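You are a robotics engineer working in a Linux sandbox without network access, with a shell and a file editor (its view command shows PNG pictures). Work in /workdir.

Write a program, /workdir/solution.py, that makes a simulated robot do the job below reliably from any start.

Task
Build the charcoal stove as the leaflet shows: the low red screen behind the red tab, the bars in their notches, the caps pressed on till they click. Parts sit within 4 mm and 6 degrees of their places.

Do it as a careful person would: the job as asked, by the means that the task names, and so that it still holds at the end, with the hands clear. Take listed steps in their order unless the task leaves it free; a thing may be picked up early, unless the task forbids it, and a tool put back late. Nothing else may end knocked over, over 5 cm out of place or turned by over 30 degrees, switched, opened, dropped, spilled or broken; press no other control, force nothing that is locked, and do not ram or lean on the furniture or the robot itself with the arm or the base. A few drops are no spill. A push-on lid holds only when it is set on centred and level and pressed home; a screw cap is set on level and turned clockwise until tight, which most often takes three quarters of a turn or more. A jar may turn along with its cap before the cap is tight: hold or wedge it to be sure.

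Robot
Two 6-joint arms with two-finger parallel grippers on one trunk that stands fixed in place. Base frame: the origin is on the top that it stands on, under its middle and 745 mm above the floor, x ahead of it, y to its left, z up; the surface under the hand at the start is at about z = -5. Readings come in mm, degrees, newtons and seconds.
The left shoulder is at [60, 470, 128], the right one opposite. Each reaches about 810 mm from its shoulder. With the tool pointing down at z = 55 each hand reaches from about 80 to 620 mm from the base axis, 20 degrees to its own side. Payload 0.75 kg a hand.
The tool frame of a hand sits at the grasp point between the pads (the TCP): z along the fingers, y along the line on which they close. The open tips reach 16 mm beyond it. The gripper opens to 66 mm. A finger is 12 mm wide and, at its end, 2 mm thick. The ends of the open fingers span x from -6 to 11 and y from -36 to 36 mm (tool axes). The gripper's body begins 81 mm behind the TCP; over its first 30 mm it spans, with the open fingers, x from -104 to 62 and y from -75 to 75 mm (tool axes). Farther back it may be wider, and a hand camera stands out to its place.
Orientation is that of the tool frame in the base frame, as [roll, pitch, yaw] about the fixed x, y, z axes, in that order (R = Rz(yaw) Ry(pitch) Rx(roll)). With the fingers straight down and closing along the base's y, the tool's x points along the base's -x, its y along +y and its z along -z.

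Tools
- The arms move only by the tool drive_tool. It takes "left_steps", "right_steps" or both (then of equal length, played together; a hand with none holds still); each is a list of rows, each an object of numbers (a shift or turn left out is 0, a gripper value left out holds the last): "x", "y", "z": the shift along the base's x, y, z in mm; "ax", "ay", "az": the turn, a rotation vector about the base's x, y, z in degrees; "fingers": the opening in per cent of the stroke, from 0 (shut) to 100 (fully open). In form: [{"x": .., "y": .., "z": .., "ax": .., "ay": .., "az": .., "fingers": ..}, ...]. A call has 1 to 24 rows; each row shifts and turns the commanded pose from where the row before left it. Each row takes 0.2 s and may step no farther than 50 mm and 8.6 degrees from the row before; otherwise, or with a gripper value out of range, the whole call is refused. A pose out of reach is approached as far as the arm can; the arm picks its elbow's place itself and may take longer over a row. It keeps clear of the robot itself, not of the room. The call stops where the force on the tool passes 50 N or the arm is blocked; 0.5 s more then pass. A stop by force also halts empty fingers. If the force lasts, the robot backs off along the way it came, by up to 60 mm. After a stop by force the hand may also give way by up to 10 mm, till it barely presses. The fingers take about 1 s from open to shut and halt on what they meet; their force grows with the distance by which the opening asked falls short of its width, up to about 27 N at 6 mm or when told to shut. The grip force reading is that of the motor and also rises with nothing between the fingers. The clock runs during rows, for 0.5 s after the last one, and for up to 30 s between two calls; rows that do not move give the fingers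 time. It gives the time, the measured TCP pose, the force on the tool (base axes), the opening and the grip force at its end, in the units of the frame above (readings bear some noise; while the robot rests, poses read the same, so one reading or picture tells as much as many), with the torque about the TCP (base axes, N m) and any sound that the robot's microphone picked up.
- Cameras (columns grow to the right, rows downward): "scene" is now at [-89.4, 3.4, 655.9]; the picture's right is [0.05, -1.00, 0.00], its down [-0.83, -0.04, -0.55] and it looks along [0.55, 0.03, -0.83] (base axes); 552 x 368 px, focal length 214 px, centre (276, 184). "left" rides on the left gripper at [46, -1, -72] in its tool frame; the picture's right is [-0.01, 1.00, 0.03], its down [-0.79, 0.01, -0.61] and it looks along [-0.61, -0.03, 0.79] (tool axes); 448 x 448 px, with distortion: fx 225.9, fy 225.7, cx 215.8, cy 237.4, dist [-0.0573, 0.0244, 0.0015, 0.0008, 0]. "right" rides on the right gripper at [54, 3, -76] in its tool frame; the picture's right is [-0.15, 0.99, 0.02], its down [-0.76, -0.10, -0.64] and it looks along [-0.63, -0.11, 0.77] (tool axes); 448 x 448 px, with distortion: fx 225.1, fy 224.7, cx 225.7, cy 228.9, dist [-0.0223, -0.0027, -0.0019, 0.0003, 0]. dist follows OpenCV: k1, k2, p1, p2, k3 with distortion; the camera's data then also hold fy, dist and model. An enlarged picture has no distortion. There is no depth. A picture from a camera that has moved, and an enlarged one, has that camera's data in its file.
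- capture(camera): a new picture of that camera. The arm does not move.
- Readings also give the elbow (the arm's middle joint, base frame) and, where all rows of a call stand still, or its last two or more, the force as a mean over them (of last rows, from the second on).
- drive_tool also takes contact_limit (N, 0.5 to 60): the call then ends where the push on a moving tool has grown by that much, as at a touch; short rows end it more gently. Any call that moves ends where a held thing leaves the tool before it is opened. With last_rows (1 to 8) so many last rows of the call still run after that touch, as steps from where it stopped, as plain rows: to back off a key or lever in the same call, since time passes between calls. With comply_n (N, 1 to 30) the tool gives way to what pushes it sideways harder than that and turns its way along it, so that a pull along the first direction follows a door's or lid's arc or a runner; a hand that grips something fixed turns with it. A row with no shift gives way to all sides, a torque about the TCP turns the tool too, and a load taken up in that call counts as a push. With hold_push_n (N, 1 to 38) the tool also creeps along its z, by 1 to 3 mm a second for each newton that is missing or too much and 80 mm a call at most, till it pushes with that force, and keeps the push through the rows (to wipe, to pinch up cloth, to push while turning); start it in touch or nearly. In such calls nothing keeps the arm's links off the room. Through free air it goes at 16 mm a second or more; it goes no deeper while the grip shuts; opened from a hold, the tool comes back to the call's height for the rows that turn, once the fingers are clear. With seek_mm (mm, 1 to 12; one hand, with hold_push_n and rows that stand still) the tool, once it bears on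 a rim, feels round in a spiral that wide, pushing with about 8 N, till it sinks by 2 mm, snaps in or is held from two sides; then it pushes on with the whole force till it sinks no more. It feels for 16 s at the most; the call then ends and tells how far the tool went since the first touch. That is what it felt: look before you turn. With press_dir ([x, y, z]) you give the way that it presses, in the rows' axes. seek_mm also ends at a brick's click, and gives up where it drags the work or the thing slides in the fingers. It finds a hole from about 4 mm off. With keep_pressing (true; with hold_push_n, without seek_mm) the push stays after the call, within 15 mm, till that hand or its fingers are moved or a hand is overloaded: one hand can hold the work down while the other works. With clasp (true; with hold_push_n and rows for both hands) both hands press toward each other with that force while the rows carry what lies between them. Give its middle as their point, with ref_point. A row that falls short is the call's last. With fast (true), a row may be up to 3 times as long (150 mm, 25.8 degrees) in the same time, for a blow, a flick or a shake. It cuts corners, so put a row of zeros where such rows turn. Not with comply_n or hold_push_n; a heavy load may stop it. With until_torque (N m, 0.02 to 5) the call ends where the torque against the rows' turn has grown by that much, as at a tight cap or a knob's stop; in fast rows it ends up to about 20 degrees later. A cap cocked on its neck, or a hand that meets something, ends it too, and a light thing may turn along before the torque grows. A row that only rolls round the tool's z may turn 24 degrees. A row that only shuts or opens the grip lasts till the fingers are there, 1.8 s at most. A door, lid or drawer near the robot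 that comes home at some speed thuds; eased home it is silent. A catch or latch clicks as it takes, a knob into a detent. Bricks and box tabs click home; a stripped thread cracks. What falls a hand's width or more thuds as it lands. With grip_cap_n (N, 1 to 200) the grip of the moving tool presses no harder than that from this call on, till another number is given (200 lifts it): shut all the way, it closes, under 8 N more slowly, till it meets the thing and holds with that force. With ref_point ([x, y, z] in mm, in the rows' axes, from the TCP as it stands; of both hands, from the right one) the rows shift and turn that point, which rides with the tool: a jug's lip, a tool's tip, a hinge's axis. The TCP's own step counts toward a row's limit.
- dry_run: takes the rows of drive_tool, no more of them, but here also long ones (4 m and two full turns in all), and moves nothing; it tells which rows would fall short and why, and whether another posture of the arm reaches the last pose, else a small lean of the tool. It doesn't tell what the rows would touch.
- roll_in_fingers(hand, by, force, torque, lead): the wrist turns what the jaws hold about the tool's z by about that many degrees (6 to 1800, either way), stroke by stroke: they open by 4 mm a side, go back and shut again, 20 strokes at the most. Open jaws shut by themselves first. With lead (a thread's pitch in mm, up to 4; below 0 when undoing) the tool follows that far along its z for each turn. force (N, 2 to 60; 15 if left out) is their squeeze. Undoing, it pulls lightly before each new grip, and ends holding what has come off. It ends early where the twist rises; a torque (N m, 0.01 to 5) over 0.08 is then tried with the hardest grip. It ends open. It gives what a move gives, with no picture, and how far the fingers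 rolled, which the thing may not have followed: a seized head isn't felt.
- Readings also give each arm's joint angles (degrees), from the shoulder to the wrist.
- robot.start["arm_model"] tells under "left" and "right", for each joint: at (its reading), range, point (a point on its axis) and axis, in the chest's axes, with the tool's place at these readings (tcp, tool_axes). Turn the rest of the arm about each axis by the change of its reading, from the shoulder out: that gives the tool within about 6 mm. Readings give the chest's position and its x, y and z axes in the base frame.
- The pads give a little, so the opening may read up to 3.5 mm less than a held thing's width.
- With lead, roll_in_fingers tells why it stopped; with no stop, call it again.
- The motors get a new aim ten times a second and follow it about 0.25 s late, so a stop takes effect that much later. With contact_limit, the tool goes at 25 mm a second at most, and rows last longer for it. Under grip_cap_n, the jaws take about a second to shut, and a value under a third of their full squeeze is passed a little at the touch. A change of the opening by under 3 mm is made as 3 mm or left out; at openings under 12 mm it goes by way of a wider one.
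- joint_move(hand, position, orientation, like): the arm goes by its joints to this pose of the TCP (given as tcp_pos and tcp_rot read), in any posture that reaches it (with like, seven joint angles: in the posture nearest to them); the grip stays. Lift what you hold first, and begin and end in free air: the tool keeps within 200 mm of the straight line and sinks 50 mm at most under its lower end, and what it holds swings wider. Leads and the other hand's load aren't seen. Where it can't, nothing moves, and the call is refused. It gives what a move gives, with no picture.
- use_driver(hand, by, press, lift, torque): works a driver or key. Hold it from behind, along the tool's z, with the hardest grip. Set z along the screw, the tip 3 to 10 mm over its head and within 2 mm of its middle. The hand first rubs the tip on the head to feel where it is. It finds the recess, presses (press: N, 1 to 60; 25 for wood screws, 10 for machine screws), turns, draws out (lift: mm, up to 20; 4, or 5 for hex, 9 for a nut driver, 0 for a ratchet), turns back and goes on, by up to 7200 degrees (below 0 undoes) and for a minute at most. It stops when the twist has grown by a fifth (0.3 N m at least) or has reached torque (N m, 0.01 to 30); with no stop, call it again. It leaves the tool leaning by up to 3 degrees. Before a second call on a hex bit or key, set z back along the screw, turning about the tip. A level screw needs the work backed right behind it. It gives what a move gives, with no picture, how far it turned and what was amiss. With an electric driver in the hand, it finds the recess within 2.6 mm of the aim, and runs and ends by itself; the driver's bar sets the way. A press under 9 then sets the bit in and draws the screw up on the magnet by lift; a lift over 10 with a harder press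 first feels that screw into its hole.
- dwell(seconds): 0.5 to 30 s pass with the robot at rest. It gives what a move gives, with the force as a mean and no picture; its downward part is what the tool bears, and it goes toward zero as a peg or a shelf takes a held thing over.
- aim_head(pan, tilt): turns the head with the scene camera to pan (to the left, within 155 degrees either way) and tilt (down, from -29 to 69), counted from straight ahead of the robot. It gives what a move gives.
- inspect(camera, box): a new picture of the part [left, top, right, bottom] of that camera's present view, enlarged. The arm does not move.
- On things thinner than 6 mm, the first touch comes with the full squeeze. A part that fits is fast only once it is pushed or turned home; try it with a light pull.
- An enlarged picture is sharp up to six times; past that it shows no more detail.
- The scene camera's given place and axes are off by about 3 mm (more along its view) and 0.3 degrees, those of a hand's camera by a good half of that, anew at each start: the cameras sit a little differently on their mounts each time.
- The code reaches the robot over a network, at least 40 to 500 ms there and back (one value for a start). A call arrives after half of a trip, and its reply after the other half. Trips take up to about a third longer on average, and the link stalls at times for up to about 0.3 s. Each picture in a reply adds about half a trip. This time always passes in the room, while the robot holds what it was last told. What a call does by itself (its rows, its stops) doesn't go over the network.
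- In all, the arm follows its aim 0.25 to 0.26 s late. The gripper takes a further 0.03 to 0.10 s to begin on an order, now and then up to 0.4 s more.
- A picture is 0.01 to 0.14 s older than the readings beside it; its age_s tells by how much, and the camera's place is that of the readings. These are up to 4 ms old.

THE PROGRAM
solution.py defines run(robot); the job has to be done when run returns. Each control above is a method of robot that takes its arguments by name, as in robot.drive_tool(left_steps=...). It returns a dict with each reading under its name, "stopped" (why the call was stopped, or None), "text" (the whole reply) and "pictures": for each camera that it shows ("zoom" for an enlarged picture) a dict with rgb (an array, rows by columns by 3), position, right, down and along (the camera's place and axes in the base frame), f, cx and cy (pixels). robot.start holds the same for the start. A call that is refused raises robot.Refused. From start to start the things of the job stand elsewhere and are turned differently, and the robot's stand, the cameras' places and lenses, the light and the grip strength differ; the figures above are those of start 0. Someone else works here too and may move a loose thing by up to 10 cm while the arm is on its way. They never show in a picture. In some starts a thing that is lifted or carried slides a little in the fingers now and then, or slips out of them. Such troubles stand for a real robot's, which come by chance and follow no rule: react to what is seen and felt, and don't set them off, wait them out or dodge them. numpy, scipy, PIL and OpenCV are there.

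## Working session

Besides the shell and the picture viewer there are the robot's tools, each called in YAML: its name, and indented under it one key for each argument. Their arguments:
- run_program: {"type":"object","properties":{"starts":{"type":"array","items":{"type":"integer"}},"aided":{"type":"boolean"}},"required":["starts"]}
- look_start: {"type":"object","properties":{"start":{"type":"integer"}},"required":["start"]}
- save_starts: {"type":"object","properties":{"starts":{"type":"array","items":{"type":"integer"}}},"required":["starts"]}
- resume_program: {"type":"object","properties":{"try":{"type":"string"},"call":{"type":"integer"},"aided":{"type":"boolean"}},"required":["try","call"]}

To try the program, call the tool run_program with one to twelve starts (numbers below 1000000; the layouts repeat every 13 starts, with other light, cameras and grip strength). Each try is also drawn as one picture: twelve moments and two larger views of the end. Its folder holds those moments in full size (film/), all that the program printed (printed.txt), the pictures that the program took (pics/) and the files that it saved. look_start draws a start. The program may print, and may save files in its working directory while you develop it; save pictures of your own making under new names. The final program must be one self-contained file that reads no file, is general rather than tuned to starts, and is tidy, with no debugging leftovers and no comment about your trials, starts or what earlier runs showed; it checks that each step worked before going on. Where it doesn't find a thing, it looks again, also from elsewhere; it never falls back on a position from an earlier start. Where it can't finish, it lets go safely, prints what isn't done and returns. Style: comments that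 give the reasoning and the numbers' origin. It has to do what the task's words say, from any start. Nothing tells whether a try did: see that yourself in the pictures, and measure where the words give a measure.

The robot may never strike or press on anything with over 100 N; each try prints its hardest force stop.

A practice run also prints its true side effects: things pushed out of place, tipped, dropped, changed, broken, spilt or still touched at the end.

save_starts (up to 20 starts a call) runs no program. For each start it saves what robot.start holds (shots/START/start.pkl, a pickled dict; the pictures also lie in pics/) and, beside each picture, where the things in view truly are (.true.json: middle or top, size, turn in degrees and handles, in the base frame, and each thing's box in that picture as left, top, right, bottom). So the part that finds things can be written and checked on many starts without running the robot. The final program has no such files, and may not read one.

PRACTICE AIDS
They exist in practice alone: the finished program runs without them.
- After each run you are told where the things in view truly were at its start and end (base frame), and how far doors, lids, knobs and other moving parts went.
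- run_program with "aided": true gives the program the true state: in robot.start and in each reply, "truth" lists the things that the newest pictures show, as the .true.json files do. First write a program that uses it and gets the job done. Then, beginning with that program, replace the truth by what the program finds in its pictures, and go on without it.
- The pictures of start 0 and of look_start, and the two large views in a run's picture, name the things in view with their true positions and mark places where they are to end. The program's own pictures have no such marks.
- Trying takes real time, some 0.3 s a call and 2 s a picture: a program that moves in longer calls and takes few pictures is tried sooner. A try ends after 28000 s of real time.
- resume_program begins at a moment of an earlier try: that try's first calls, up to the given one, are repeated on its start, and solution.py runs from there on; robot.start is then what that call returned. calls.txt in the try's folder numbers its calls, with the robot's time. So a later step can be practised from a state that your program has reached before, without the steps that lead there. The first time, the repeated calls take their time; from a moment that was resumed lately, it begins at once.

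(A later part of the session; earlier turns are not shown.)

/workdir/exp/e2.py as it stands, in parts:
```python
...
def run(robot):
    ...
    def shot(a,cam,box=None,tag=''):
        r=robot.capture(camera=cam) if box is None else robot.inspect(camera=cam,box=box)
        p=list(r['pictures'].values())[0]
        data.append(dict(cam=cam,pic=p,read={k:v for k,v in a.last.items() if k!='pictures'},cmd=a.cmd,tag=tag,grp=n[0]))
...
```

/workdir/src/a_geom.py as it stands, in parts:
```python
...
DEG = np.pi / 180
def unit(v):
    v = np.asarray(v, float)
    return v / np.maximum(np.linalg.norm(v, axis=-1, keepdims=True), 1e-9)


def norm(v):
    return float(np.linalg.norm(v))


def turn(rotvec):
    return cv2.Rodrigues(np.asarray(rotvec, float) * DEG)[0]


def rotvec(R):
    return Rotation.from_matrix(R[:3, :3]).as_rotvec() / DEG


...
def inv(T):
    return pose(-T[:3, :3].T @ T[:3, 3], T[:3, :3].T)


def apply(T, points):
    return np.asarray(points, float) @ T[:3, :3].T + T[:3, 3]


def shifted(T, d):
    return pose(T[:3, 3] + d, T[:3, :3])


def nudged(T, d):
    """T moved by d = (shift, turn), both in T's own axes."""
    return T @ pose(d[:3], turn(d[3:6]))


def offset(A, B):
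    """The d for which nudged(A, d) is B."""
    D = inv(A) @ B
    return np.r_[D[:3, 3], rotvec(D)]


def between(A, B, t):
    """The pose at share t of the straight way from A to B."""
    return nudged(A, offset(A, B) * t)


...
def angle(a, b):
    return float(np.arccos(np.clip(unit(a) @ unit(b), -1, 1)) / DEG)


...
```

```bash
cd /workdir; cat >> src/a_geom.py <<'E'
def twists(T):
    """Rows: what each component of d in nudged(T, d) does, as (v, w) with dp = v + w x p."""
    axes = T[:3, :3].T
    return np.block([[axes, 0 * axes], [np.cross(T[:3, 3], axes) * DEG, axes * DEG]])


def box(xs, ys, zs):
    return np.sort(np.array([xs, ys, zs], float).T, axis=0)


def corners(b):
    return np.array(list(itertools.product(*b.T)))


def box_distance(boxes, points):
    """Distance of each point from the nearest box, below zero inside one."""
    d = np.maximum(boxes[:, 0] - points[:, None], points[:, None] - boxes[:, 1])
    return (np.linalg.norm(np.maximum(d, 0), axis=2) + np.minimum(d.max(2), 0)).min(1)


def blocked(boxes, points, eye, grow):
    """Which points are hidden from the eye by the boxes, these grown by so much."""
    ray = eye - points
    ray = np.where(abs(ray) < 1e-6, 1e-6, ray)[:, None]
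    a = (boxes[:, 0] - grow - points[:, None]) / ray
    b = (boxes[:, 1] + grow - points[:, None]) / ray
    enter, leave = np.minimum(a, b).max(2), np.maximum(a, b).min(2)
    return ((leave > enter) & (leave > 0) & (enter < 1)).any(1)


E
cat > src/b_shapes.py <<'E'
# ----------------------------------------------------------------------------
# The kit. Its measures were taken from enlarged pictures; the kit's size
# varies, so all of them are multiplied by one scale that is found at run time.
# ----------------------------------------------------------------------------
PITCH = 100.0  # from the base's middle to a socket, along either side
PLATE_TOP = 15.0  # the base's plate above the table
SOCKET_TOP, TRAY_TOP, TRAY_MIDDLE = 22.0, 12.0, 41.75
POST_TOP, PIN_TOP = 120.0, 128.0
SCREEN_HALF, TALL, LOW = 95.2, 95.0, 50.0
NOTCHES, NOTCH_DEPTH = (50.0, 0.0, -50.0), 8.0
BOARD_TOP, RAIL_TOP, RACK_FLOOR = 10.0, 18.0, 12.0  # where the loose parts rest
EDGE_STEP = 1.5  # spacing of the points that stand for an edge


def prism(outline, low, high, axes=(0, 1, 2), smooth=False, faint=False):
    """Edge points of an anticlockwise outline drawn out from low to high.

    A row holds the point, the edge's direction, the normals of its two faces,
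    and a flag for edges that show only where they bound the silhouette.
    """
    rows = []

    def edge(a, b, n1, n2, flag):
        n = max(1, round(norm(b - a) / EDGE_STEP))
        along = (np.arange(n)[:, None] + 0.5) / n
        rows.append(np.c_[a + along * (b - a), np.tile(np.r_[unit(b - a), n1, n2, flag], (n, 1))])

    u, v, w = np.eye(3)[list(axes)]
    ring = [a * u + b * v for a, b in outline]
    sides = list(zip(ring, ring[1:] + ring[:1]))
    normals = [unit((b - a) @ v * u - (b - a) @ u * v) for a, b in sides]
    for i, (a, b) in enumerate(sides):
        edge(a + low * w, b + low * w, normals[i], -w, faint)
        edge(a + high * w, b + high * w, normals[i], w, faint)
        edge(a + low * w, a + high * w, normals[i], normals[i - 1], smooth or faint)
    return np.vstack(rows)


def box_edges(b, faint=False):
    (x0, y0, z0), (x1, y1, z1) = b
    return prism([(x0, y0), (x1, y0), (x1, y1), (x0, y1)], z0, z1, faint=faint)


def cylinder(radius, low, high):
    a = np.arange(32) * np.pi / 16
    return prism(radius * np.c_[np.cos(a), np.sin(a)], low, high, smooth=True)


def frame(x, y, inner_x, inner_y, wall, height):
    """Four walls round an opening with these half widths."""
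    ox, oy = inner_x + wall, inner_y + wall
    return ([box((x + s * inner_x, x + s * ox), (y - oy, y + oy), (0, height)) for s in (-1, 1)]
            + [box((x - ox, x + ox), (y + s * inner_y, y + s * oy), (0, height)) for s in (-1, 1)])


class Shape:
    """A part's model. The origin is the middle of its underside, x runs along it."""

    def __init__(self, name, boxes, edges=None, bulk=None, symmetry=2):
        self.name, self.boxes, self.symmetry = name, np.array(boxes), symmetry
        e = np.vstack(edges or [box_edges(b) for b in boxes])
        for a, b in ((1, -1), (-1, 1)):  # where two boxes lie flush there is no edge
            e = e[box_distance(self.boxes, e[:, :3] + 0.05 * (a * e[:, 6:9] + b * e[:, 9:12])) > 0]
        # Shuffled, so that any leading share of the points covers the whole shape.
        e = np.random.default_rng(0).permutation(e)
        self.points, self.tangents = e[:, :3], e[:, 3:6]
        self.normals, self.outline_only = (e[:, 6:9], e[:, 9:12]), e[:, 12] > 0
        self.bounds = np.array([self.points.min(0), self.points.max(0)])
        self.bulk = np.array(bulk or [self.bounds])  # what a hand must keep clear of


def base_shape():
    plate = box((-122, 122), (-122, 122), (-3, 0))
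    boxes = [box((-134, -122), (-30, 30), (-3, 2))]  # the red tab is on the -x side
    bulk = [box((-134, 122), (-122, 122), (-PLATE_TOP, 0)), box((-82, 82), (-84, 84), (0, TRAY_TOP))]
    for y in (-1, 1):
        boxes += frame(0, y * TRAY_MIDDLE, 78.75, 38.75, 3, TRAY_TOP)
        for x in (-1, 1):
            walls = frame(x * PITCH, y * PITCH, 10.35, 10.35, 2.95, SOCKET_TOP)
            boxes += walls
            bulk.append(np.array([walls[0][0], walls[1][1]]))
    return Shape("base", boxes + [plate], [box_edges(b) for b in boxes] + [box_edges(plate, faint=True)], bulk, 1)


def grate_shape():
    handle = box((-27, 27), (-6, 6), (18, 38))
    rails = [box((-77.5, 77.5), (s * 31.5, s * 37.5), (12, 18)) for s in (-1, 1)]
    rungs = [box((x - 3, x + 3), (-31.5, 31.5), (12, 18)) for x in np.linspace(-74.5, 74.5, 10)]
    return Shape("grate", [handle] + rails + rungs, bulk=[handle, box((-77.5, 77.5), (-37.5, 37.5), (0, 18))])


def post_shape():
    ribs = [box((x * 1.85, x * 10), (y * 1.85, y * 10), (0, POST_TOP)) for x in (-1, 1) for y in (-1, 1)]
    core = [box((-4, 4), (-4, 4), (0, POST_TOP)), box((-2.8, 2.8), (-2.8, 2.8), (POST_TOP, PIN_TOP))]
    pin = [cylinder(4, POST_TOP, PIN_TOP - 1.5)]
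    pin = [pin[0][pin[0][:, 12] > 0]]  # of the polished pin only the sides show
    bulk = [box((-10, 10), (-10, 10), (0, POST_TOP)), box((-4, 4), (-4, 4), (0, PIN_TOP))]
    return Shape("post", ribs + core, [box_edges(b) for b in ribs] + pin, bulk, 4)


def screen_shape(name, height, notches=()):
    h, floor = SCREEN_HALF, height - NOTCH_DEPTH
    outline = [(-h, height), (-h, 4), (4 - h, 0), (h - 4, 0), (h, 4), (h, height)]
    for x in notches:
        outline += [(x + 9.3, height), (x + 6.8, height - 2.5), (x + 6.8, floor),
                    (x - 6.8, floor), (x - 6.8, height - 2.5), (x - 9.3, height)]
    ends = [h] + [x + d for x in notches for d in (9.3, -9.3)] + [-h]
    boxes = [box((4 - h, h - 4), (-1, 1), (0, floor)), box((-h, h), (-1, 1), (4, floor))]
    boxes += [box(ends[i:i + 2], (-1, 1), (4, height)) for i in range(0, len(ends), 2)]
    return Shape(name, boxes, [prism(outline, -1, 1, axes=(0, 2, 1))])


def cap_shape():
    boxes = [box((-a, a), (-b, b), (0, 13)) for a, b in ((12, 4.9), (9.1, 9.1), (4.9, 12))]
    bulk = [box((-a, a), (-b, b), (0, 15)) for a, b in ((13, 6), (10.5, 10.5), (6, 13))]
    return Shape("cap", boxes + [box((-5, 5), (-5, 5), (0, 15.5))], [cylinder(13, 0, 13)], bulk, 1)


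def leaflet_shape():
    """The leaflet is a board that leans back by 30 degrees; its size does not follow the kit's."""
    shape = Shape("leaflet", [box((0, 0.5), (-218, 218), (0, 312))], symmetry=1)
    shape.bulk = np.array([box((-6, 90), (-224, 224), (0, 318))])
    return shape


BASE, GRATE, POST, CAP, LEAFLET = base_shape(), grate_shape(), post_shape(), cap_shape(), leaflet_shape()
TALL_SCREEN = screen_shape("tall screen", TALL)
NOTCHED_SCREEN = screen_shape("notched screen", TALL, NOTCHES)
LOW_SCREEN = screen_shape("low screen", LOW)
SCREENS = (TALL_SCREEN, NOTCHED_SCREEN, LOW_SCREEN)
BAR = Shape("bar", [box((-115, 115), (-6, 6), (0, 12))])


E
cat > src/c_belief.py <<'E'
# ----------------------------------------------------------------------------
# What is not known exactly: one Kalman filter holds the cameras' and joints'
# errors, the kit's scale and the pose of every part
# ----------------------------------------------------------------------------
class Unknown:
    """A vector or a pose under estimation."""

    def __init__(self, value):
        self.value = np.array(value, float)
        self.size = 6 if self.value.ndim == 2 else len(self.value)

    def move(self, d):
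        self.value = nudged(self.value, d) if self.value.ndim == 2 else self.value + d


class Thing(Unknown):
    """A part. Its value is its pose in its parent: the base, a hand, or None for the room."""

    def __init__(self, shape, T, parent=None):
        super().__init__(T)
        self.shape, self.parent = shape, parent

    @property
    def pose(self):
        return self.parent.pose @ self.value if self.parent else self.value

    def levers(self):
        """How the pose follows each unknown that it hangs on."""
        return {**(self.parent.levers() if self.parent else {}), self: twists(self.pose)}


class Belief:
    def __init__(self):
        self.index, self.cov = {}, np.zeros((0, 0))

    def reset(self, item, sd, about=None):
        """Forget what was learnt of the item; it is now known to within sd."""
        if item not in self.index:
            self.index[item] = len(self.cov) + np.arange(item.size)
            self.cov = np.pad(self.cov, (0, item.size))
        self.fade(item, 0.0)
        self.loosen(item, sd, about)
        return item

    def fade(self, item, share):
        i = self.index[item]
        self.cov[i] *= share
        self.cov[:, i] *= share

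    def loosen(self, item, sd, about=None):
        """Add doubt. For a pose, about is the frame on it whose shifts and turns sd means."""
        root = np.diag(np.broadcast_to(sd, item.size).astype(float))
        if about is not None:
            root = root @ twists(about) / [1, 1, 1, DEG, DEG, DEG]
        self.cov[np.ix_(self.index[item], self.index[item])] += root.T @ root

    def spread(self, item):
        return np.sqrt(np.diag(self.cov)[self.index[item]])

    def modes(self, items):
        """Columns: changes of the whole state, of unit likelihood, that span the doubt in items."""
        i = np.concatenate([self.index[item] for item in items])
        size, axes = np.linalg.eigh(self.cov[np.ix_(i, i)])
        keep = size > 1e-10
        return self.cov[:, i] @ axes[:, keep] / np.sqrt(size[keep])

    def move(self, d):
        for item, i in self.index.items():
            item.move(d[i])

    def save(self):
        return self.cov.copy(), dict(self.index), [item.value for item in self.index]

    def restore(self, saved):
        self.cov, self.index = saved[0].copy(), dict(saved[1])
        for item, value in zip(self.index, saved[2]):
            item.value = value


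E
cat > src/d_arm.py <<'E'
# ----------------------------------------------------------------------------
# The arms
# ----------------------------------------------------------------------------
DOWN = np.diag([-1.0, 1.0, -1.0])  # fingers straight down, closing along the base's y
STROKE = 66.0
TIP = 16.0  # the fingertips beyond the TCP


class Trouble(Exception):
    """A step did not work out."""


def wedge(a, b):
    """Corners of the solid between two cross sections (z, x from, x to, y from, y to)."""
    return np.array([[x, y, z] for z, *r in (a, b) for x in r[:2] for y in r[2:]], float)


def skin(solid, spacing):
    """Points over the surface of a wedge."""
    c = solid.reshape(2, 2, 2, 3)
    counts = [int(np.linalg.norm(np.diff(c, axis=i), axis=-1).max() / spacing) + 2 for i in range(3)]
    grid = np.array(list(itertools.product(*[np.linspace(0, 1, n) for n in counts])))
    grid = grid[((grid == 0) | (grid == 1)).any(1)]
    w = np.stack([1 - grid, grid], -1)
    return np.einsum("ni,nj,nk,ijkd->nd", w[:, 0], w[:, 1], w[:, 2], c)


# The hand in the tool frame, from the robot's data sheet and its pictures.
FINGER = [wedge((TIP, -6, 6, 0, 2), (-46, -24, 24, 1.5, 26)), wedge((-46, -25, 25, 1.5, 29), (-81, -20, 20, 3, 30))]
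PALM = [wedge((z0, x0, x1, -y, y), (z1, x0, x1, -y, y)) for x0, x1, y, z0, z1 in (
    (-36, 36, 75, -104, -81),  # the fingers' rail
    (-104, -55, 25, -140, -85),  # the bracket opposite the camera
    (-60, 25, 25, -150, -100),  # the motor
    (-25, 25, 32, -215, -150),  # the wrist
    (38, 70, 14, -95, -62))]  # the camera
FINGER_SKIN = np.vstack([skin(FINGER[0], 9), skin(FINGER[1], 15)])
PALM_SKIN = np.vstack([skin(solid, 17) for solid in PALM])


def both_fingers(points, opening):
    return [(points + Y * opening / 2) * [1, side, 1] for side in (-1, 1)]


def camera_pose(picture):
    u, _, v = np.linalg.svd(np.array([picture["right"], picture["down"], picture["along"]], float).T)
    return pose(picture["position"], u @ v)


class Arm:
    """An arm whose true joint angles are its readings plus offsets found by sight."""

    # What the offsets leave unexplained, in mm and degrees; it changes over about 150 mm of travel.
    SLOP, SLOP_RANGE = np.array([0.4, 0.4, 0.4, 0.1, 0.1, 0.1]), 150.0
    # Half the lost motion of each joint when it reverses, and what a N m of load adds at the shoulder.
    PLAY, PLAY_PER_TORQUE = np.array([0.15, 0.12, 0.42, 0.16, 0.24, 0.17]), 0.085

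    def __init__(self, robot, side, belief):
        self.robot, self.side, self.belief = robot, side, belief
        model = robot.start["arm_model"][side]
        _, shoulder, _, elbow, _, wrist, _ = np.array(model["point"])
        self.sign = np.sign(model["axis"][0][2])
        self.shoulder = shoulder + robot.start["chest position"]
        self.lengths = norm(elbow - shoulder), norm(wrist - elbow), norm(model["tcp"] - wrist)
        self.crook = angle(elbow - shoulder, Z) * np.sign((elbow - shoulder)[:2] @ (wrist - shoulder)[:2]) - model["at"][1]
        self.range = np.delete(np.array(model["range"]), 2, axis=0)  # the third entry is no joint
        self.range[4, 0] = 8  # the wrist stays bent one way, clear of its singular pose
        self.reading = robot.start
        self.q = self.joints(self.read_pose())
        self.heading = np.zeros(6)  # where each joint stands in its lost motion, -1 to 1
        self.load = None
        self.offsets = belief.reset(Unknown(np.zeros(6)), [0.7, 0.8, 1.0, 2.2, 2.2, 2.5])
        self.slop = belief.reset(Unknown(pose()), self.SLOP)
        mount = inv(self.read_pose()) @ camera_pose(robot.start["pictures"][side])
        self.camera = belief.reset(Thing(None, mount, self), [1.5, 1.5, 2.0, 0.25, 0.25, 0.25])

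    def read_pose(self):
        rpy = self.reading[self.side + "_tcp_rot"]
        return pose(self.reading[self.side + "_tcp_pos"], Rotation.from_euler("xyz", rpy, degrees=True).as_matrix())

    @property
    def opening(self):
        return self.reading[self.side + "_grip_width"]

    @property
    def pose(self):
        """The best guess of where the tool truly is."""
        return self.chain(self.q + self.offsets.value)[0] @ self.slop.value

    def levers(self):
        T, points, axes = self.chain(self.q + self.offsets.value)
        return {self.offsets: np.c_[np.cross(points, axes), axes] * DEG, self.slop: twists(T @ self.slop.value)}

    def chain(self, q):
        """The tool's pose, and a point on each joint's axis with that axis."""
        upper, fore, hand = self.lengths
        swing = turn(Z * self.sign * q[0])
        elbow = self.shoulder + upper * (swing @ turn(Y * (q[1] + self.crook)))[:, 2]
        forearm = swing @ turn(Y * (q[1] + q[2])) @ turn(Z * self.sign * q[3])
        wrist = elbow + fore * forearm[:, 2]
        R = forearm @ turn(Y * q[4]) @ turn(Z * self.sign * q[5])
        axes = [Z * self.sign, swing[:, 1], swing[:, 1], forearm[:, 2] * self.sign, forearm[:, 1], R[:, 2] * self.sign]
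        return pose(wrist + hand * R[:, 2], R), np.array([self.shoulder] * 2 + [elbow] + [wrist] * 3), np.array(axes)

    def joints(self, T):
        """The elbow-up joint angles for a tool pose, None beyond the arm's length."""
        upper, fore, hand = self.lengths
        wrist = T[:3, 3] - hand * T[:3, 2] - self.shoulder
        d = norm(wrist)
        if not 60 < d < upper + fore - 0.5:
            return None
        swing = np.arctan2(wrist[1], wrist[0]) / DEG
        lean = np.arctan2(norm(wrist[:2]), wrist[2])
        lift = (lean - np.arccos((upper ** 2 + d * d - fore ** 2) / (2 * upper * d))) / DEG - self.crook
        slope = (lean + np.arccos((fore ** 2 + d * d - upper ** 2) / (2 * fore * d))) / DEG
        W = (turn(Z * swing) @ turn(Y * slope)).T @ T[:3, :3]
        roll, bend, spin = np.arctan2([W[1, 2], norm(W[:2, 2]), W[2, 1]], [W[0, 2], W[2, 2], -W[2, 0]]) / DEG
        return np.array([self.sign * swing, lift, slope - lift, self.sign * roll, bend, self.sign * spin])

    def solve(self, T):
        """The readings at which the tool truly has this pose, None if too near a limit."""
        q = self.joints(T @ inv(self.slop.value))
        if q is None or q[2] < self.crook + 22:  # a nearly straight elbow moves in jerks
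            return None
        q = q - self.offsets.value
        return q if ((q > self.range[:, 0] + 3) & (q < self.range[:, 1] - 3)).all() else None

    def solids(self):
        """Corners of convex solids that cover hand and arm, in the room."""
        T, (shoulder, _, elbow, wrist, *_), _ = self.chain(self.q + self.offsets.value)
        hand = [s for solid in FINGER for s in both_fingers(solid, self.opening)] + PALM
        cube = corners(box((-1, 1), (-1, 1), (-1, 1)))
        links = [(elbow, wrist, 28), (shoulder, elbow, 45), (shoulder - 100 * Z, shoulder, 50)]
        return [apply(T, s) for s in hand] + [np.vstack([a + r * cube, b + r * cube]) for a, b, r in links]

    def drive(self, rows, **options):
        """Send rows, 24 to a call, up to the first stop. Returns why it stopped, or None."""
        before = self.q
        for i in range(0, len(rows), 24):
            self.reading = self.robot.drive_tool(**{self.side + "_steps": rows[i:i + 24]}, **options)
            if self.reading["stopped"]:
                break
        self.q = self.joints(self.read_pose())
        if self.q is None:
            self.q = np.delete(self.reading[self.side + "_joint angles"], 2)
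        d = offset(self.chain(before)[0], self.read_pose())
        kept = np.exp(-(norm(d[:3]) + 3 * norm(d[3:])) / self.SLOP_RANGE)
        self.slop.value = between(pose(), self.slop.value, kept)
        self.belief.fade(self.slop, kept)
        self.belief.loosen(self.slop, self.SLOP * np.sqrt(1.1 - kept ** 2))
        return self.reading["stopped"]

    def play(self):
        _, points, _ = self.chain(self.q)
        torque = 0.016 * norm((points[3] - points[0])[:2])  # the arm weighs like 16 N at the wrist
        return self.PLAY + np.eye(6)[1] * self.PLAY_PER_TORQUE * torque

    def rows_through(self, path):
        """Rows that lead through these readings; the command takes up each joint's lost motion."""
        play, rows = self.play(), []
        q, last = self.q, self.chain(self.q + play * self.heading)[0]
        for goal in path:
            self.heading = np.where(abs(goal - q) > 0.04, np.sign(goal - q), self.heading)
            q, T = goal, self.chain(goal + play * self.heading)[0]
            d = np.r_[T[:3, 3] - last[:3, 3], rotvec(T[:3, :3] @ last[:3, :3].T)]
            n = int(max(norm(d[:3]) / 48, norm(d[3:]) / 8.4)) + 1  # a row's limits
            rows += [dict(zip(("x", "y", "z", "ax", "ay", "az"), (d / n).tolist())) for _ in range(n)]
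            last = T
        return rows

    def line(self, A, B, step):
        """Readings along the straight way from pose A to B, a row's step apart; None if out of reach."""
        d = offset(A, B)
        n = int(max(norm(d[:3]), 5 * norm(d[3:])) / step) + 1
        path = [self.solve(nudged(A, d * (i + 1) / n)) for i in range(n)]
        return None if any(q is None for q in path) else path

    def follow(self, path, rest=1, **options):
        return self.drive(self.rows_through(path) + [{"x": 0}] * rest, **options)

    def straight(self, T, step=12.0, **options):
        path = self.line(self.pose, T, step)
        if path is None:
            path = [self.solve(T)]
            if path[0] is None or abs(path[0] - self.q).max() > 8:
                raise Trouble(f"the {self.side} hand cannot reach that far")
        return self.follow(path, **options)

    def fingers(self, opening, wait=1):
        self.drive([{"fingers": float(np.clip(100 * opening / STROKE, 0, 100))}] + [{"x": 0}] * wait)


E
cat > src/e_vision.py <<'E'
# ----------------------------------------------------------------------------
# Sight: the models' edges are matched with the pictures' edges
# ----------------------------------------------------------------------------
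DIRECTIONS = 12  # edge directions that the coarse search tells apart


class View:
    """A picture without distortion. It is valid as long as its camera has not moved."""

    def __init__(self, rgb, f, centre, camera, arms):
        self.rgb, self.f, self.centre, self.camera = rgb, f, np.array(centre) - 0.5, camera
        self.size = np.array(rgb.shape[1::-1])
        self.log = np.log(rgb.astype(np.float32) + 25)  # contrast counts alike in light and shade
        self._distances = None
        hidden = np.zeros(rgb.shape[:2], np.uint8)
        for arm in arms:
            solids = arm.solids()
            for solid in solids[:4] if camera is arm.camera else solids:  # its own camera sees the fingers only
                if apply(inv(camera.pose), solid)[:, 2].min() > 1:
                    hull = cv2.convexHull(self.pixels(solid).clip(-2e4, 2e4).astype(np.int32))
                    cv2.fillConvexPoly(hidden, hull, 1)
        self.free = cv2.dilate(hidden, np.ones((9, 9))) == 0

    def pixels(self, points):
        c = apply(inv(self.camera.pose), points)
        return self.centre + self.f * c[..., :2] / np.maximum(c[..., 2:], 1)

    def on_level(self, pixels, z):
        """Where the rays through these pixels meet the level z."""
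        C = self.camera.pose
        rays = np.c_[(pixels - self.centre) / self.f, np.ones(len(pixels))] @ C[:3, :3].T
        return C[:3, 3] + rays * (z - C[2, 3]) / np.minimum(rays[:, 2:], -1e-3)

    def at(self, image, pixels):
        i = (pixels + 0.5).astype(int).clip(0, self.size - 1)
        return image[i[..., 1], i[..., 0]]

    def shows(self, pixels):
        return ((pixels > 2) & (pixels < self.size - 3)).all(-1) & self.at(self.free, pixels)

    def edge_distance(self, pixels, normals):
        """Pixels from each place to the nearest edge that runs across its normal."""
        if self._distances is None:
            smooth = cv2.GaussianBlur(self.log, (0, 0), 0.9)
            gx, gy = cv2.Sobel(smooth, -1, 1, 0) / 8, cv2.Sobel(smooth, -1, 0, 1) / 8
            a, b = (cv2.GaussianBlur(m.mean(2), (0, 0), 0.8) for m in (gx * gx - gy * gy, 2 * gx * gy))
            power, doubled = np.hypot(a, b), np.arctan2(b, a)
            rows, columns = np.indices(power.shape, dtype=np.float32)
            dx, dy = np.cos(doubled / 2), np.sin(doubled / 2)
            crest = power > max(6 * np.percentile(power, 40), 0.008 ** 2)  # well above the grain
            for s in (-1, 1):
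                crest &= power >= 0.95 * cv2.remap(power, columns + s * dx, rows + s * dy, cv2.INTER_LINEAR)
            self._distances = np.array([cv2.distanceTransform(
                1 - (crest & (np.cos(doubled - 2 * np.pi * k / DIRECTIONS) > 0.85)).astype(np.uint8), cv2.DIST_L2, 3)
                for k in range(DIRECTIONS)]).clip(0, 999)
        k = np.round(np.arctan2(normals[..., 1], normals[..., 0]) / np.pi * DIRECTIONS).astype(int) % DIRECTIONS
        i = (pixels + 0.5).astype(int).clip(0, self.size - 1)
        return self._distances[k, i[..., 1], i[..., 0]]

    def edges_across(self, pixels, normals, reach):
        """Along each normal: the offsets of the edges there, and their strengths from 0 to 1."""
        steps = np.arange(-reach - 1, reach + 1.1, 0.5)
        line = pixels[:, None] + steps[:, None] * normals[:, None]
        tangents = (normals[:, ::-1] * [1, -1])[:, None]
        profile = np.mean([cv2.remap(self.log, (line + a * tangents).astype(np.float32), None, cv2.INTER_CUBIC,
                                     borderMode=cv2.BORDER_REPLICATE) for a in (-2.1, -0.7, 0.7, 2.1)], axis=0)
        slope = np.sqrt(((profile[:, 2:] - profile[:, :-2]) ** 2).mean(2))
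        left, middle, right = slope[:, :-2], slope[:, 1:-1], slope[:, 2:]
        # A crest beside a much stronger one is only the camera's sharpening.
        crest = (middle > left) & (middle >= right) & (middle > 0.4 * ndimage.maximum_filter1d(middle, 9, axis=1))
        offsets = steps[2:-2] + np.where(crest, 0.25 * (left - right) / np.minimum(left - 2 * middle + right, -1e-9), 0)
        return offsets, np.where(crest, middle ** 3 / (middle ** 3 + 0.045 ** 3), 0)


class Trace:
    """The edge points of one thing that one view should show, and how they follow the unknowns."""

    def __init__(self, sight, view, thing, most=700):
        self.view, self.thing, self.sight = view, thing, sight
        shape, T, k = thing.shape, thing.pose, sight.scale_of(thing.shape)
        eye = view.camera.pose[:3, 3]
        to_eye = apply(inv(T), eye) / k - shape.points
        front1, front2 = ((n * to_eye).sum(1) > 0 for n in shape.normals)
        i = np.flatnonzero(np.where(shape.outline_only, front1 ^ front2, front1 | front2))
        i = i[view.shows(view.pixels(apply(T, shape.points[i] * k)))]
        share = min(1.0, 1.5 * most / max(len(i), 1))
        i = i[:round(len(i) * share)]
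        for other in sight.things + ([] if thing in sight.things else [thing]):
            to_other, j = inv(other.pose), sight.scale_of(other.shape)
            points, local_eye = apply(to_other @ T, shape.points[i] * k) / j, apply(to_other, eye) / j
            hidden = blocked(other.shape.bounds[None], points, local_eye, 1.0)
            hidden[hidden] = blocked(other.shape.boxes, points[hidden], local_eye, -0.05 if other is thing else 0.2)
            i = i[~hidden]
        self.points = apply(T, shape.points[i] * k)
        self.pixels = view.pixels(self.points)
        step = view.pixels(self.points + shape.tangents[i] @ T[:3, :3].T) - self.pixels
        self.normals = unit(step)[:, ::-1] * [1, -1]
        self.lengths = np.linalg.norm(step, axis=1) * EDGE_STEP / share  # pixels of edge that a point stands for
        self.zoom = view.f / np.linalg.norm(self.points - eye, axis=1)  # pixels per mm

    def rates(self, modes):
        """Pixel shifts per mode: points x 2 x modes."""
        index, C = self.sight.belief.index, self.view.camera.pose
        twist = (sum(lever.T @ modes[index[u]] for u, lever in self.thing.levers().items())
                 - sum(lever.T @ modes[index[u]] for u, lever in self.view.camera.levers().items()))
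        c = apply(inv(C), self.points)
        A = (C[:3, :2].T - (c[:, :2] / c[:, 2:])[:, :, None] * C[:3, 2]) * (self.view.f / c[:, 2])[:, None, None]
        rates = np.concatenate([A, np.cross(self.points[:, None], A)], axis=2) @ twist
        if self.thing.shape is not LEAFLET:
            growth = (self.points - self.thing.pose[:3, 3]) / self.sight.k
            rates += (A @ growth[:, :, None]) * modes[index[self.sight.scale]]
        return rates


class Sight:
    """Takes pictures and corrects the belief by them."""

    def __init__(self, robot, belief, arms):
        self.robot, self.belief, self.arms, self.things = robot, belief, arms, []
        self.scale = belief.reset(Unknown([1.0]), 0.05)
        self.head = belief.reset(Thing(None, camera_pose(robot.start["pictures"]["scene"])), [3, 3, 5, 0.3, 0.3, 0.3])
        self.names = {self.head: "scene", **{arm.camera: arm.side for arm in arms}}
        self.random = np.random.default_rng(0)

    @property
    def k(self):
        return self.scale.value[0]

    def scale_of(self, shape):
        return 1.0 if shape is LEAFLET else self.k

    def outline(self, thing):
        return apply(thing.pose, corners(thing.shape.bounds) * self.scale_of(thing.shape))

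    def raw_pixels(self, camera, points):
        """Where points lie in the camera's whole picture, and that picture's size."""
        lens = self.robot.start["pictures"][self.names[camera]]
        c = apply(inv(camera.pose), points)
        return [lens["cx"], lens["cy"]] + lens["f"] * c[:, :2] / np.maximum(c[:, 2:], 1), np.array(lens["rgb"].shape[1::-1])

    def enlarge(self, camera, low, high):
        picture = self.robot.inspect(camera=self.names[camera], box=[int(v) for v in (*low, *high)])["pictures"]["zoom"]
        return View(picture["rgb"], picture["f"], (picture["cx"], picture["cy"]), camera, self.arms)

    def look(self, camera, points, margin=8):
        """An enlarged picture of these points; beyond six times it would show no more."""
        pixels, size = self.raw_pixels(camera, points)
        low, high = (pixels.min(0) - margin).clip(0, size), (pixels.max(0) + margin).clip(0, size)
        half = size / 2 * np.clip(((high - low) / size).max(), 1 / 6, 1)
        middle = ((low + high) / 2).clip(half, size - half)
        return self.enlarge(camera, middle - half, middle + half)

    def traces(self, views, things, most=700):
        traces = [Trace(self, view, thing, most) for view in views for thing in things]
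        return [t for t in traces if len(t.points) >= 5]

    def match(self, views, things):
        """The share of the things' edges that the views show within a pixel or so of their places."""
        hits, total = 0.0, 1e-9
        for t in self.traces(views, things):
            offsets, strengths = t.view.edges_across(t.pixels, t.normals, 4)
            near = abs(offsets) < np.clip(0.4 * t.zoom, 1.1, 2.5)[:, None]
            aligned = t.view.edge_distance(t.pixels, t.normals) < 3.5
            hits += t.lengths @ (((strengths * near).max(1) > 0.2) & aligned)
            total += t.lengths.sum()
        return hits / max(total, 60.0)  # a few pixels of edge prove nothing

    def search(self, traces, modes):
        """The likeliest of many guesses drawn from the belief, refined by drawing round the best."""
        rates = [t.rates(modes) for t in traces]
        flat = np.concatenate(rates).reshape(-1, modes.shape[1])
        _, doubt, axes = np.linalg.svd(flat / np.sqrt(len(flat) / 2), full_matrices=False)
        axes, doubt = axes[doubt > 0.4], doubt[doubt > 0.4]  # in pixels
        if norm(doubt) < 1.5:
            return np.zeros(modes.shape[1])
        rates = [(r @ axes.T).astype(np.float32) for r in rates]
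        total = sum(np.sqrt(t.lengths).sum() for t in traces)
        guesses = self.random.normal(size=(3000, len(doubt))) * self.random.uniform(0.2, 1.6, (3000, 1))
        for width in np.geomspace(max(norm(doubt) / 4, 1.6), 1.2, 3 + int(np.log2(norm(doubt)))):
            score = -0.003 * (guesses ** 2).sum(1)
            for t, r in zip(traces, rates):
                d = t.view.edge_distance(t.pixels.astype(np.float32) + np.tensordot(guesses.astype(np.float32), r, (1, 2)), t.normals)
                score += 1 / (1 + (d / width) ** 2) @ np.sqrt(t.lengths) / total
            best = guesses[np.argsort(-score)[:40]]
            scatter = self.random.normal(size=(1200, len(doubt))) * self.random.uniform(0.2, 1.2, (1200, 1))
            guesses = np.vstack([best, np.repeat(best, 30, 0) + scatter * np.minimum(width / doubt, 0.6)])
        return best[0] @ axes

    def fit(self, views, things, least=0.45):
        """Correct the belief so that the things' edges meet the views'.

        Returns the share of edges that then match. Below least, or where it
        would take an unlikely change, the belief stays as it was and 0 is returned.
        """
        belief, saved = self.belief, self.belief.save()
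        unknowns = {u: None for item in things + [v.camera for v in views] for u in item.levers()}
        modes = belief.modes([self.scale, *unknowns])
        traces = self.traces(views, things, 60 + 200 // (len(views) * len(things)))
        if not traces:
            return 0.0
        z = self.search(traces, modes)
        belief.move(modes @ z)
        for reach, widths in ((6, (2.0, 1.4)), (4, (1.4, 1.0)), (3, (0.8, 0.7))):
            traces = self.traces(views, things)
            if not traces:
                belief.restore(saved)
                return 0.0
            J = np.concatenate([np.einsum("na,nam->nm", t.normals, t.rates(modes)) for t in traces])
            offsets, strengths = map(np.concatenate, zip(*[t.view.edges_across(t.pixels, t.normals, reach) for t in traces]))
            # Errors run along an edge: 25 pixels of it count as one measurement,
            # good to half a pixel plus the 0.15 mm by which bevels shift it.
            trust = np.concatenate([np.minimum(t.lengths / 25, 1) / (0.25 + (0.15 * t.zoom) ** 2) for t in traces])
            step = np.zeros(len(z))
            for width in np.repeat(widths, 3):
                pull = strengths * np.exp(-0.5 * ((offsets - (J @ step)[:, None]) / width) ** 2)
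                total = pull.sum(1) + 1e-9
                weighted = J.T * (trust * total / (total + 0.2))
                information = weighted @ J + np.eye(len(z))
                step = np.linalg.solve(information, weighted @ ((pull * offsets).sum(1) / total) - z)
            z = z + step
            belief.move(modes @ step)
        quality = self.match(views, things)
        if quality < least or z @ z > 60:
            debug_fit(self, views, things, quality, z, False)  #DBG
            belief.restore(saved)
            return 0.0
        belief.cov -= modes @ (np.eye(len(z)) - np.linalg.inv(information)) @ modes.T
        debug_fit(self, views, things, quality, z, True)  #DBG
        return quality

    def survey(self, points, zoom=3):
        """The head camera's picture, enlarged piece by piece over these points."""
        pixels, size = self.raw_pixels(self.head, points)
        whole = self.enlarge(self.head, (0, 0), size)
        zoom = zoom * 220 / whole.f  # about a pixel per mm on the table, whatever the lens
        canvas = cv2.warpAffine(whole.rgb, np.array([[zoom, 0, 0], [0, zoom, 0]]), tuple((size * zoom).astype(int)),
                                flags=cv2.INTER_CUBIC, borderMode=cv2.BORDER_REPLICATE)
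        plain = canvas.astype(np.float32)
        low, high, tile = pixels.min(0).clip(0, size), pixels.max(0).clip(0, size), size / zoom
        low = np.minimum(low, size - tile)
        starts = [np.linspace(a, max(a, b - t), int((b - a) / (t - 3)) + 1) for a, b, t in zip(low, high, tile)]
        for start in itertools.product(*starts):
            piece = self.enlarge(self.head, start, start + tile)
            s = zoom * whole.f / piece.f
            M = np.c_[s * np.eye(2), zoom * whole.centre - s * piece.centre]
            rgb = cv2.warpAffine(piece.rgb, M, canvas.shape[1::-1], flags=cv2.INTER_CUBIC, borderMode=cv2.BORDER_REPLICATE)
            inside = cv2.warpAffine(np.ones(piece.free.shape, np.uint8), M, canvas.shape[1::-1], flags=cv2.INTER_NEAREST) > 0
            gain = np.median((plain[inside] + 1) / (rgb[inside] + 1.0), axis=0)  # each piece has its own exposure
            canvas[inside] = (rgb[inside] * gain).clip(0, 255)
        return View(canvas, zoom * whole.f, zoom * whole.centre + 0.5, self.head, self.arms)


E
cat > exp/e4.py <<'E'
import pickle
def debug_fit(*a): pass
def run(robot):
    b=Belief(); arms=[Arm(robot,s,b) for s in('left','right')]; S=Sight(robot,b,arms)
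    for a in arms:
        a.straight(shifted(a.pose,Z*(290-a.pose[2,3])),25)
        T=pose([290,-a.sign*640,330],turn(Z*-a.sign*35)@turn(Y*-20)@DOWN)
        a.straight(T,35); print(offset(T,a.pose).round(1))
    v=S.survey(np.array([[x,y,z] for x,z in((0,0),(650,200)) for y in(-450,720)]))
    pickle.dump((robot.start,[a.reading for a in arms],v.rgb,v.f,v.centre+.5),open('data.pkl','wb'))
E
cat src/[a-e]_*.py exp/e4.py > solution.py
```

```text
(no output)
```

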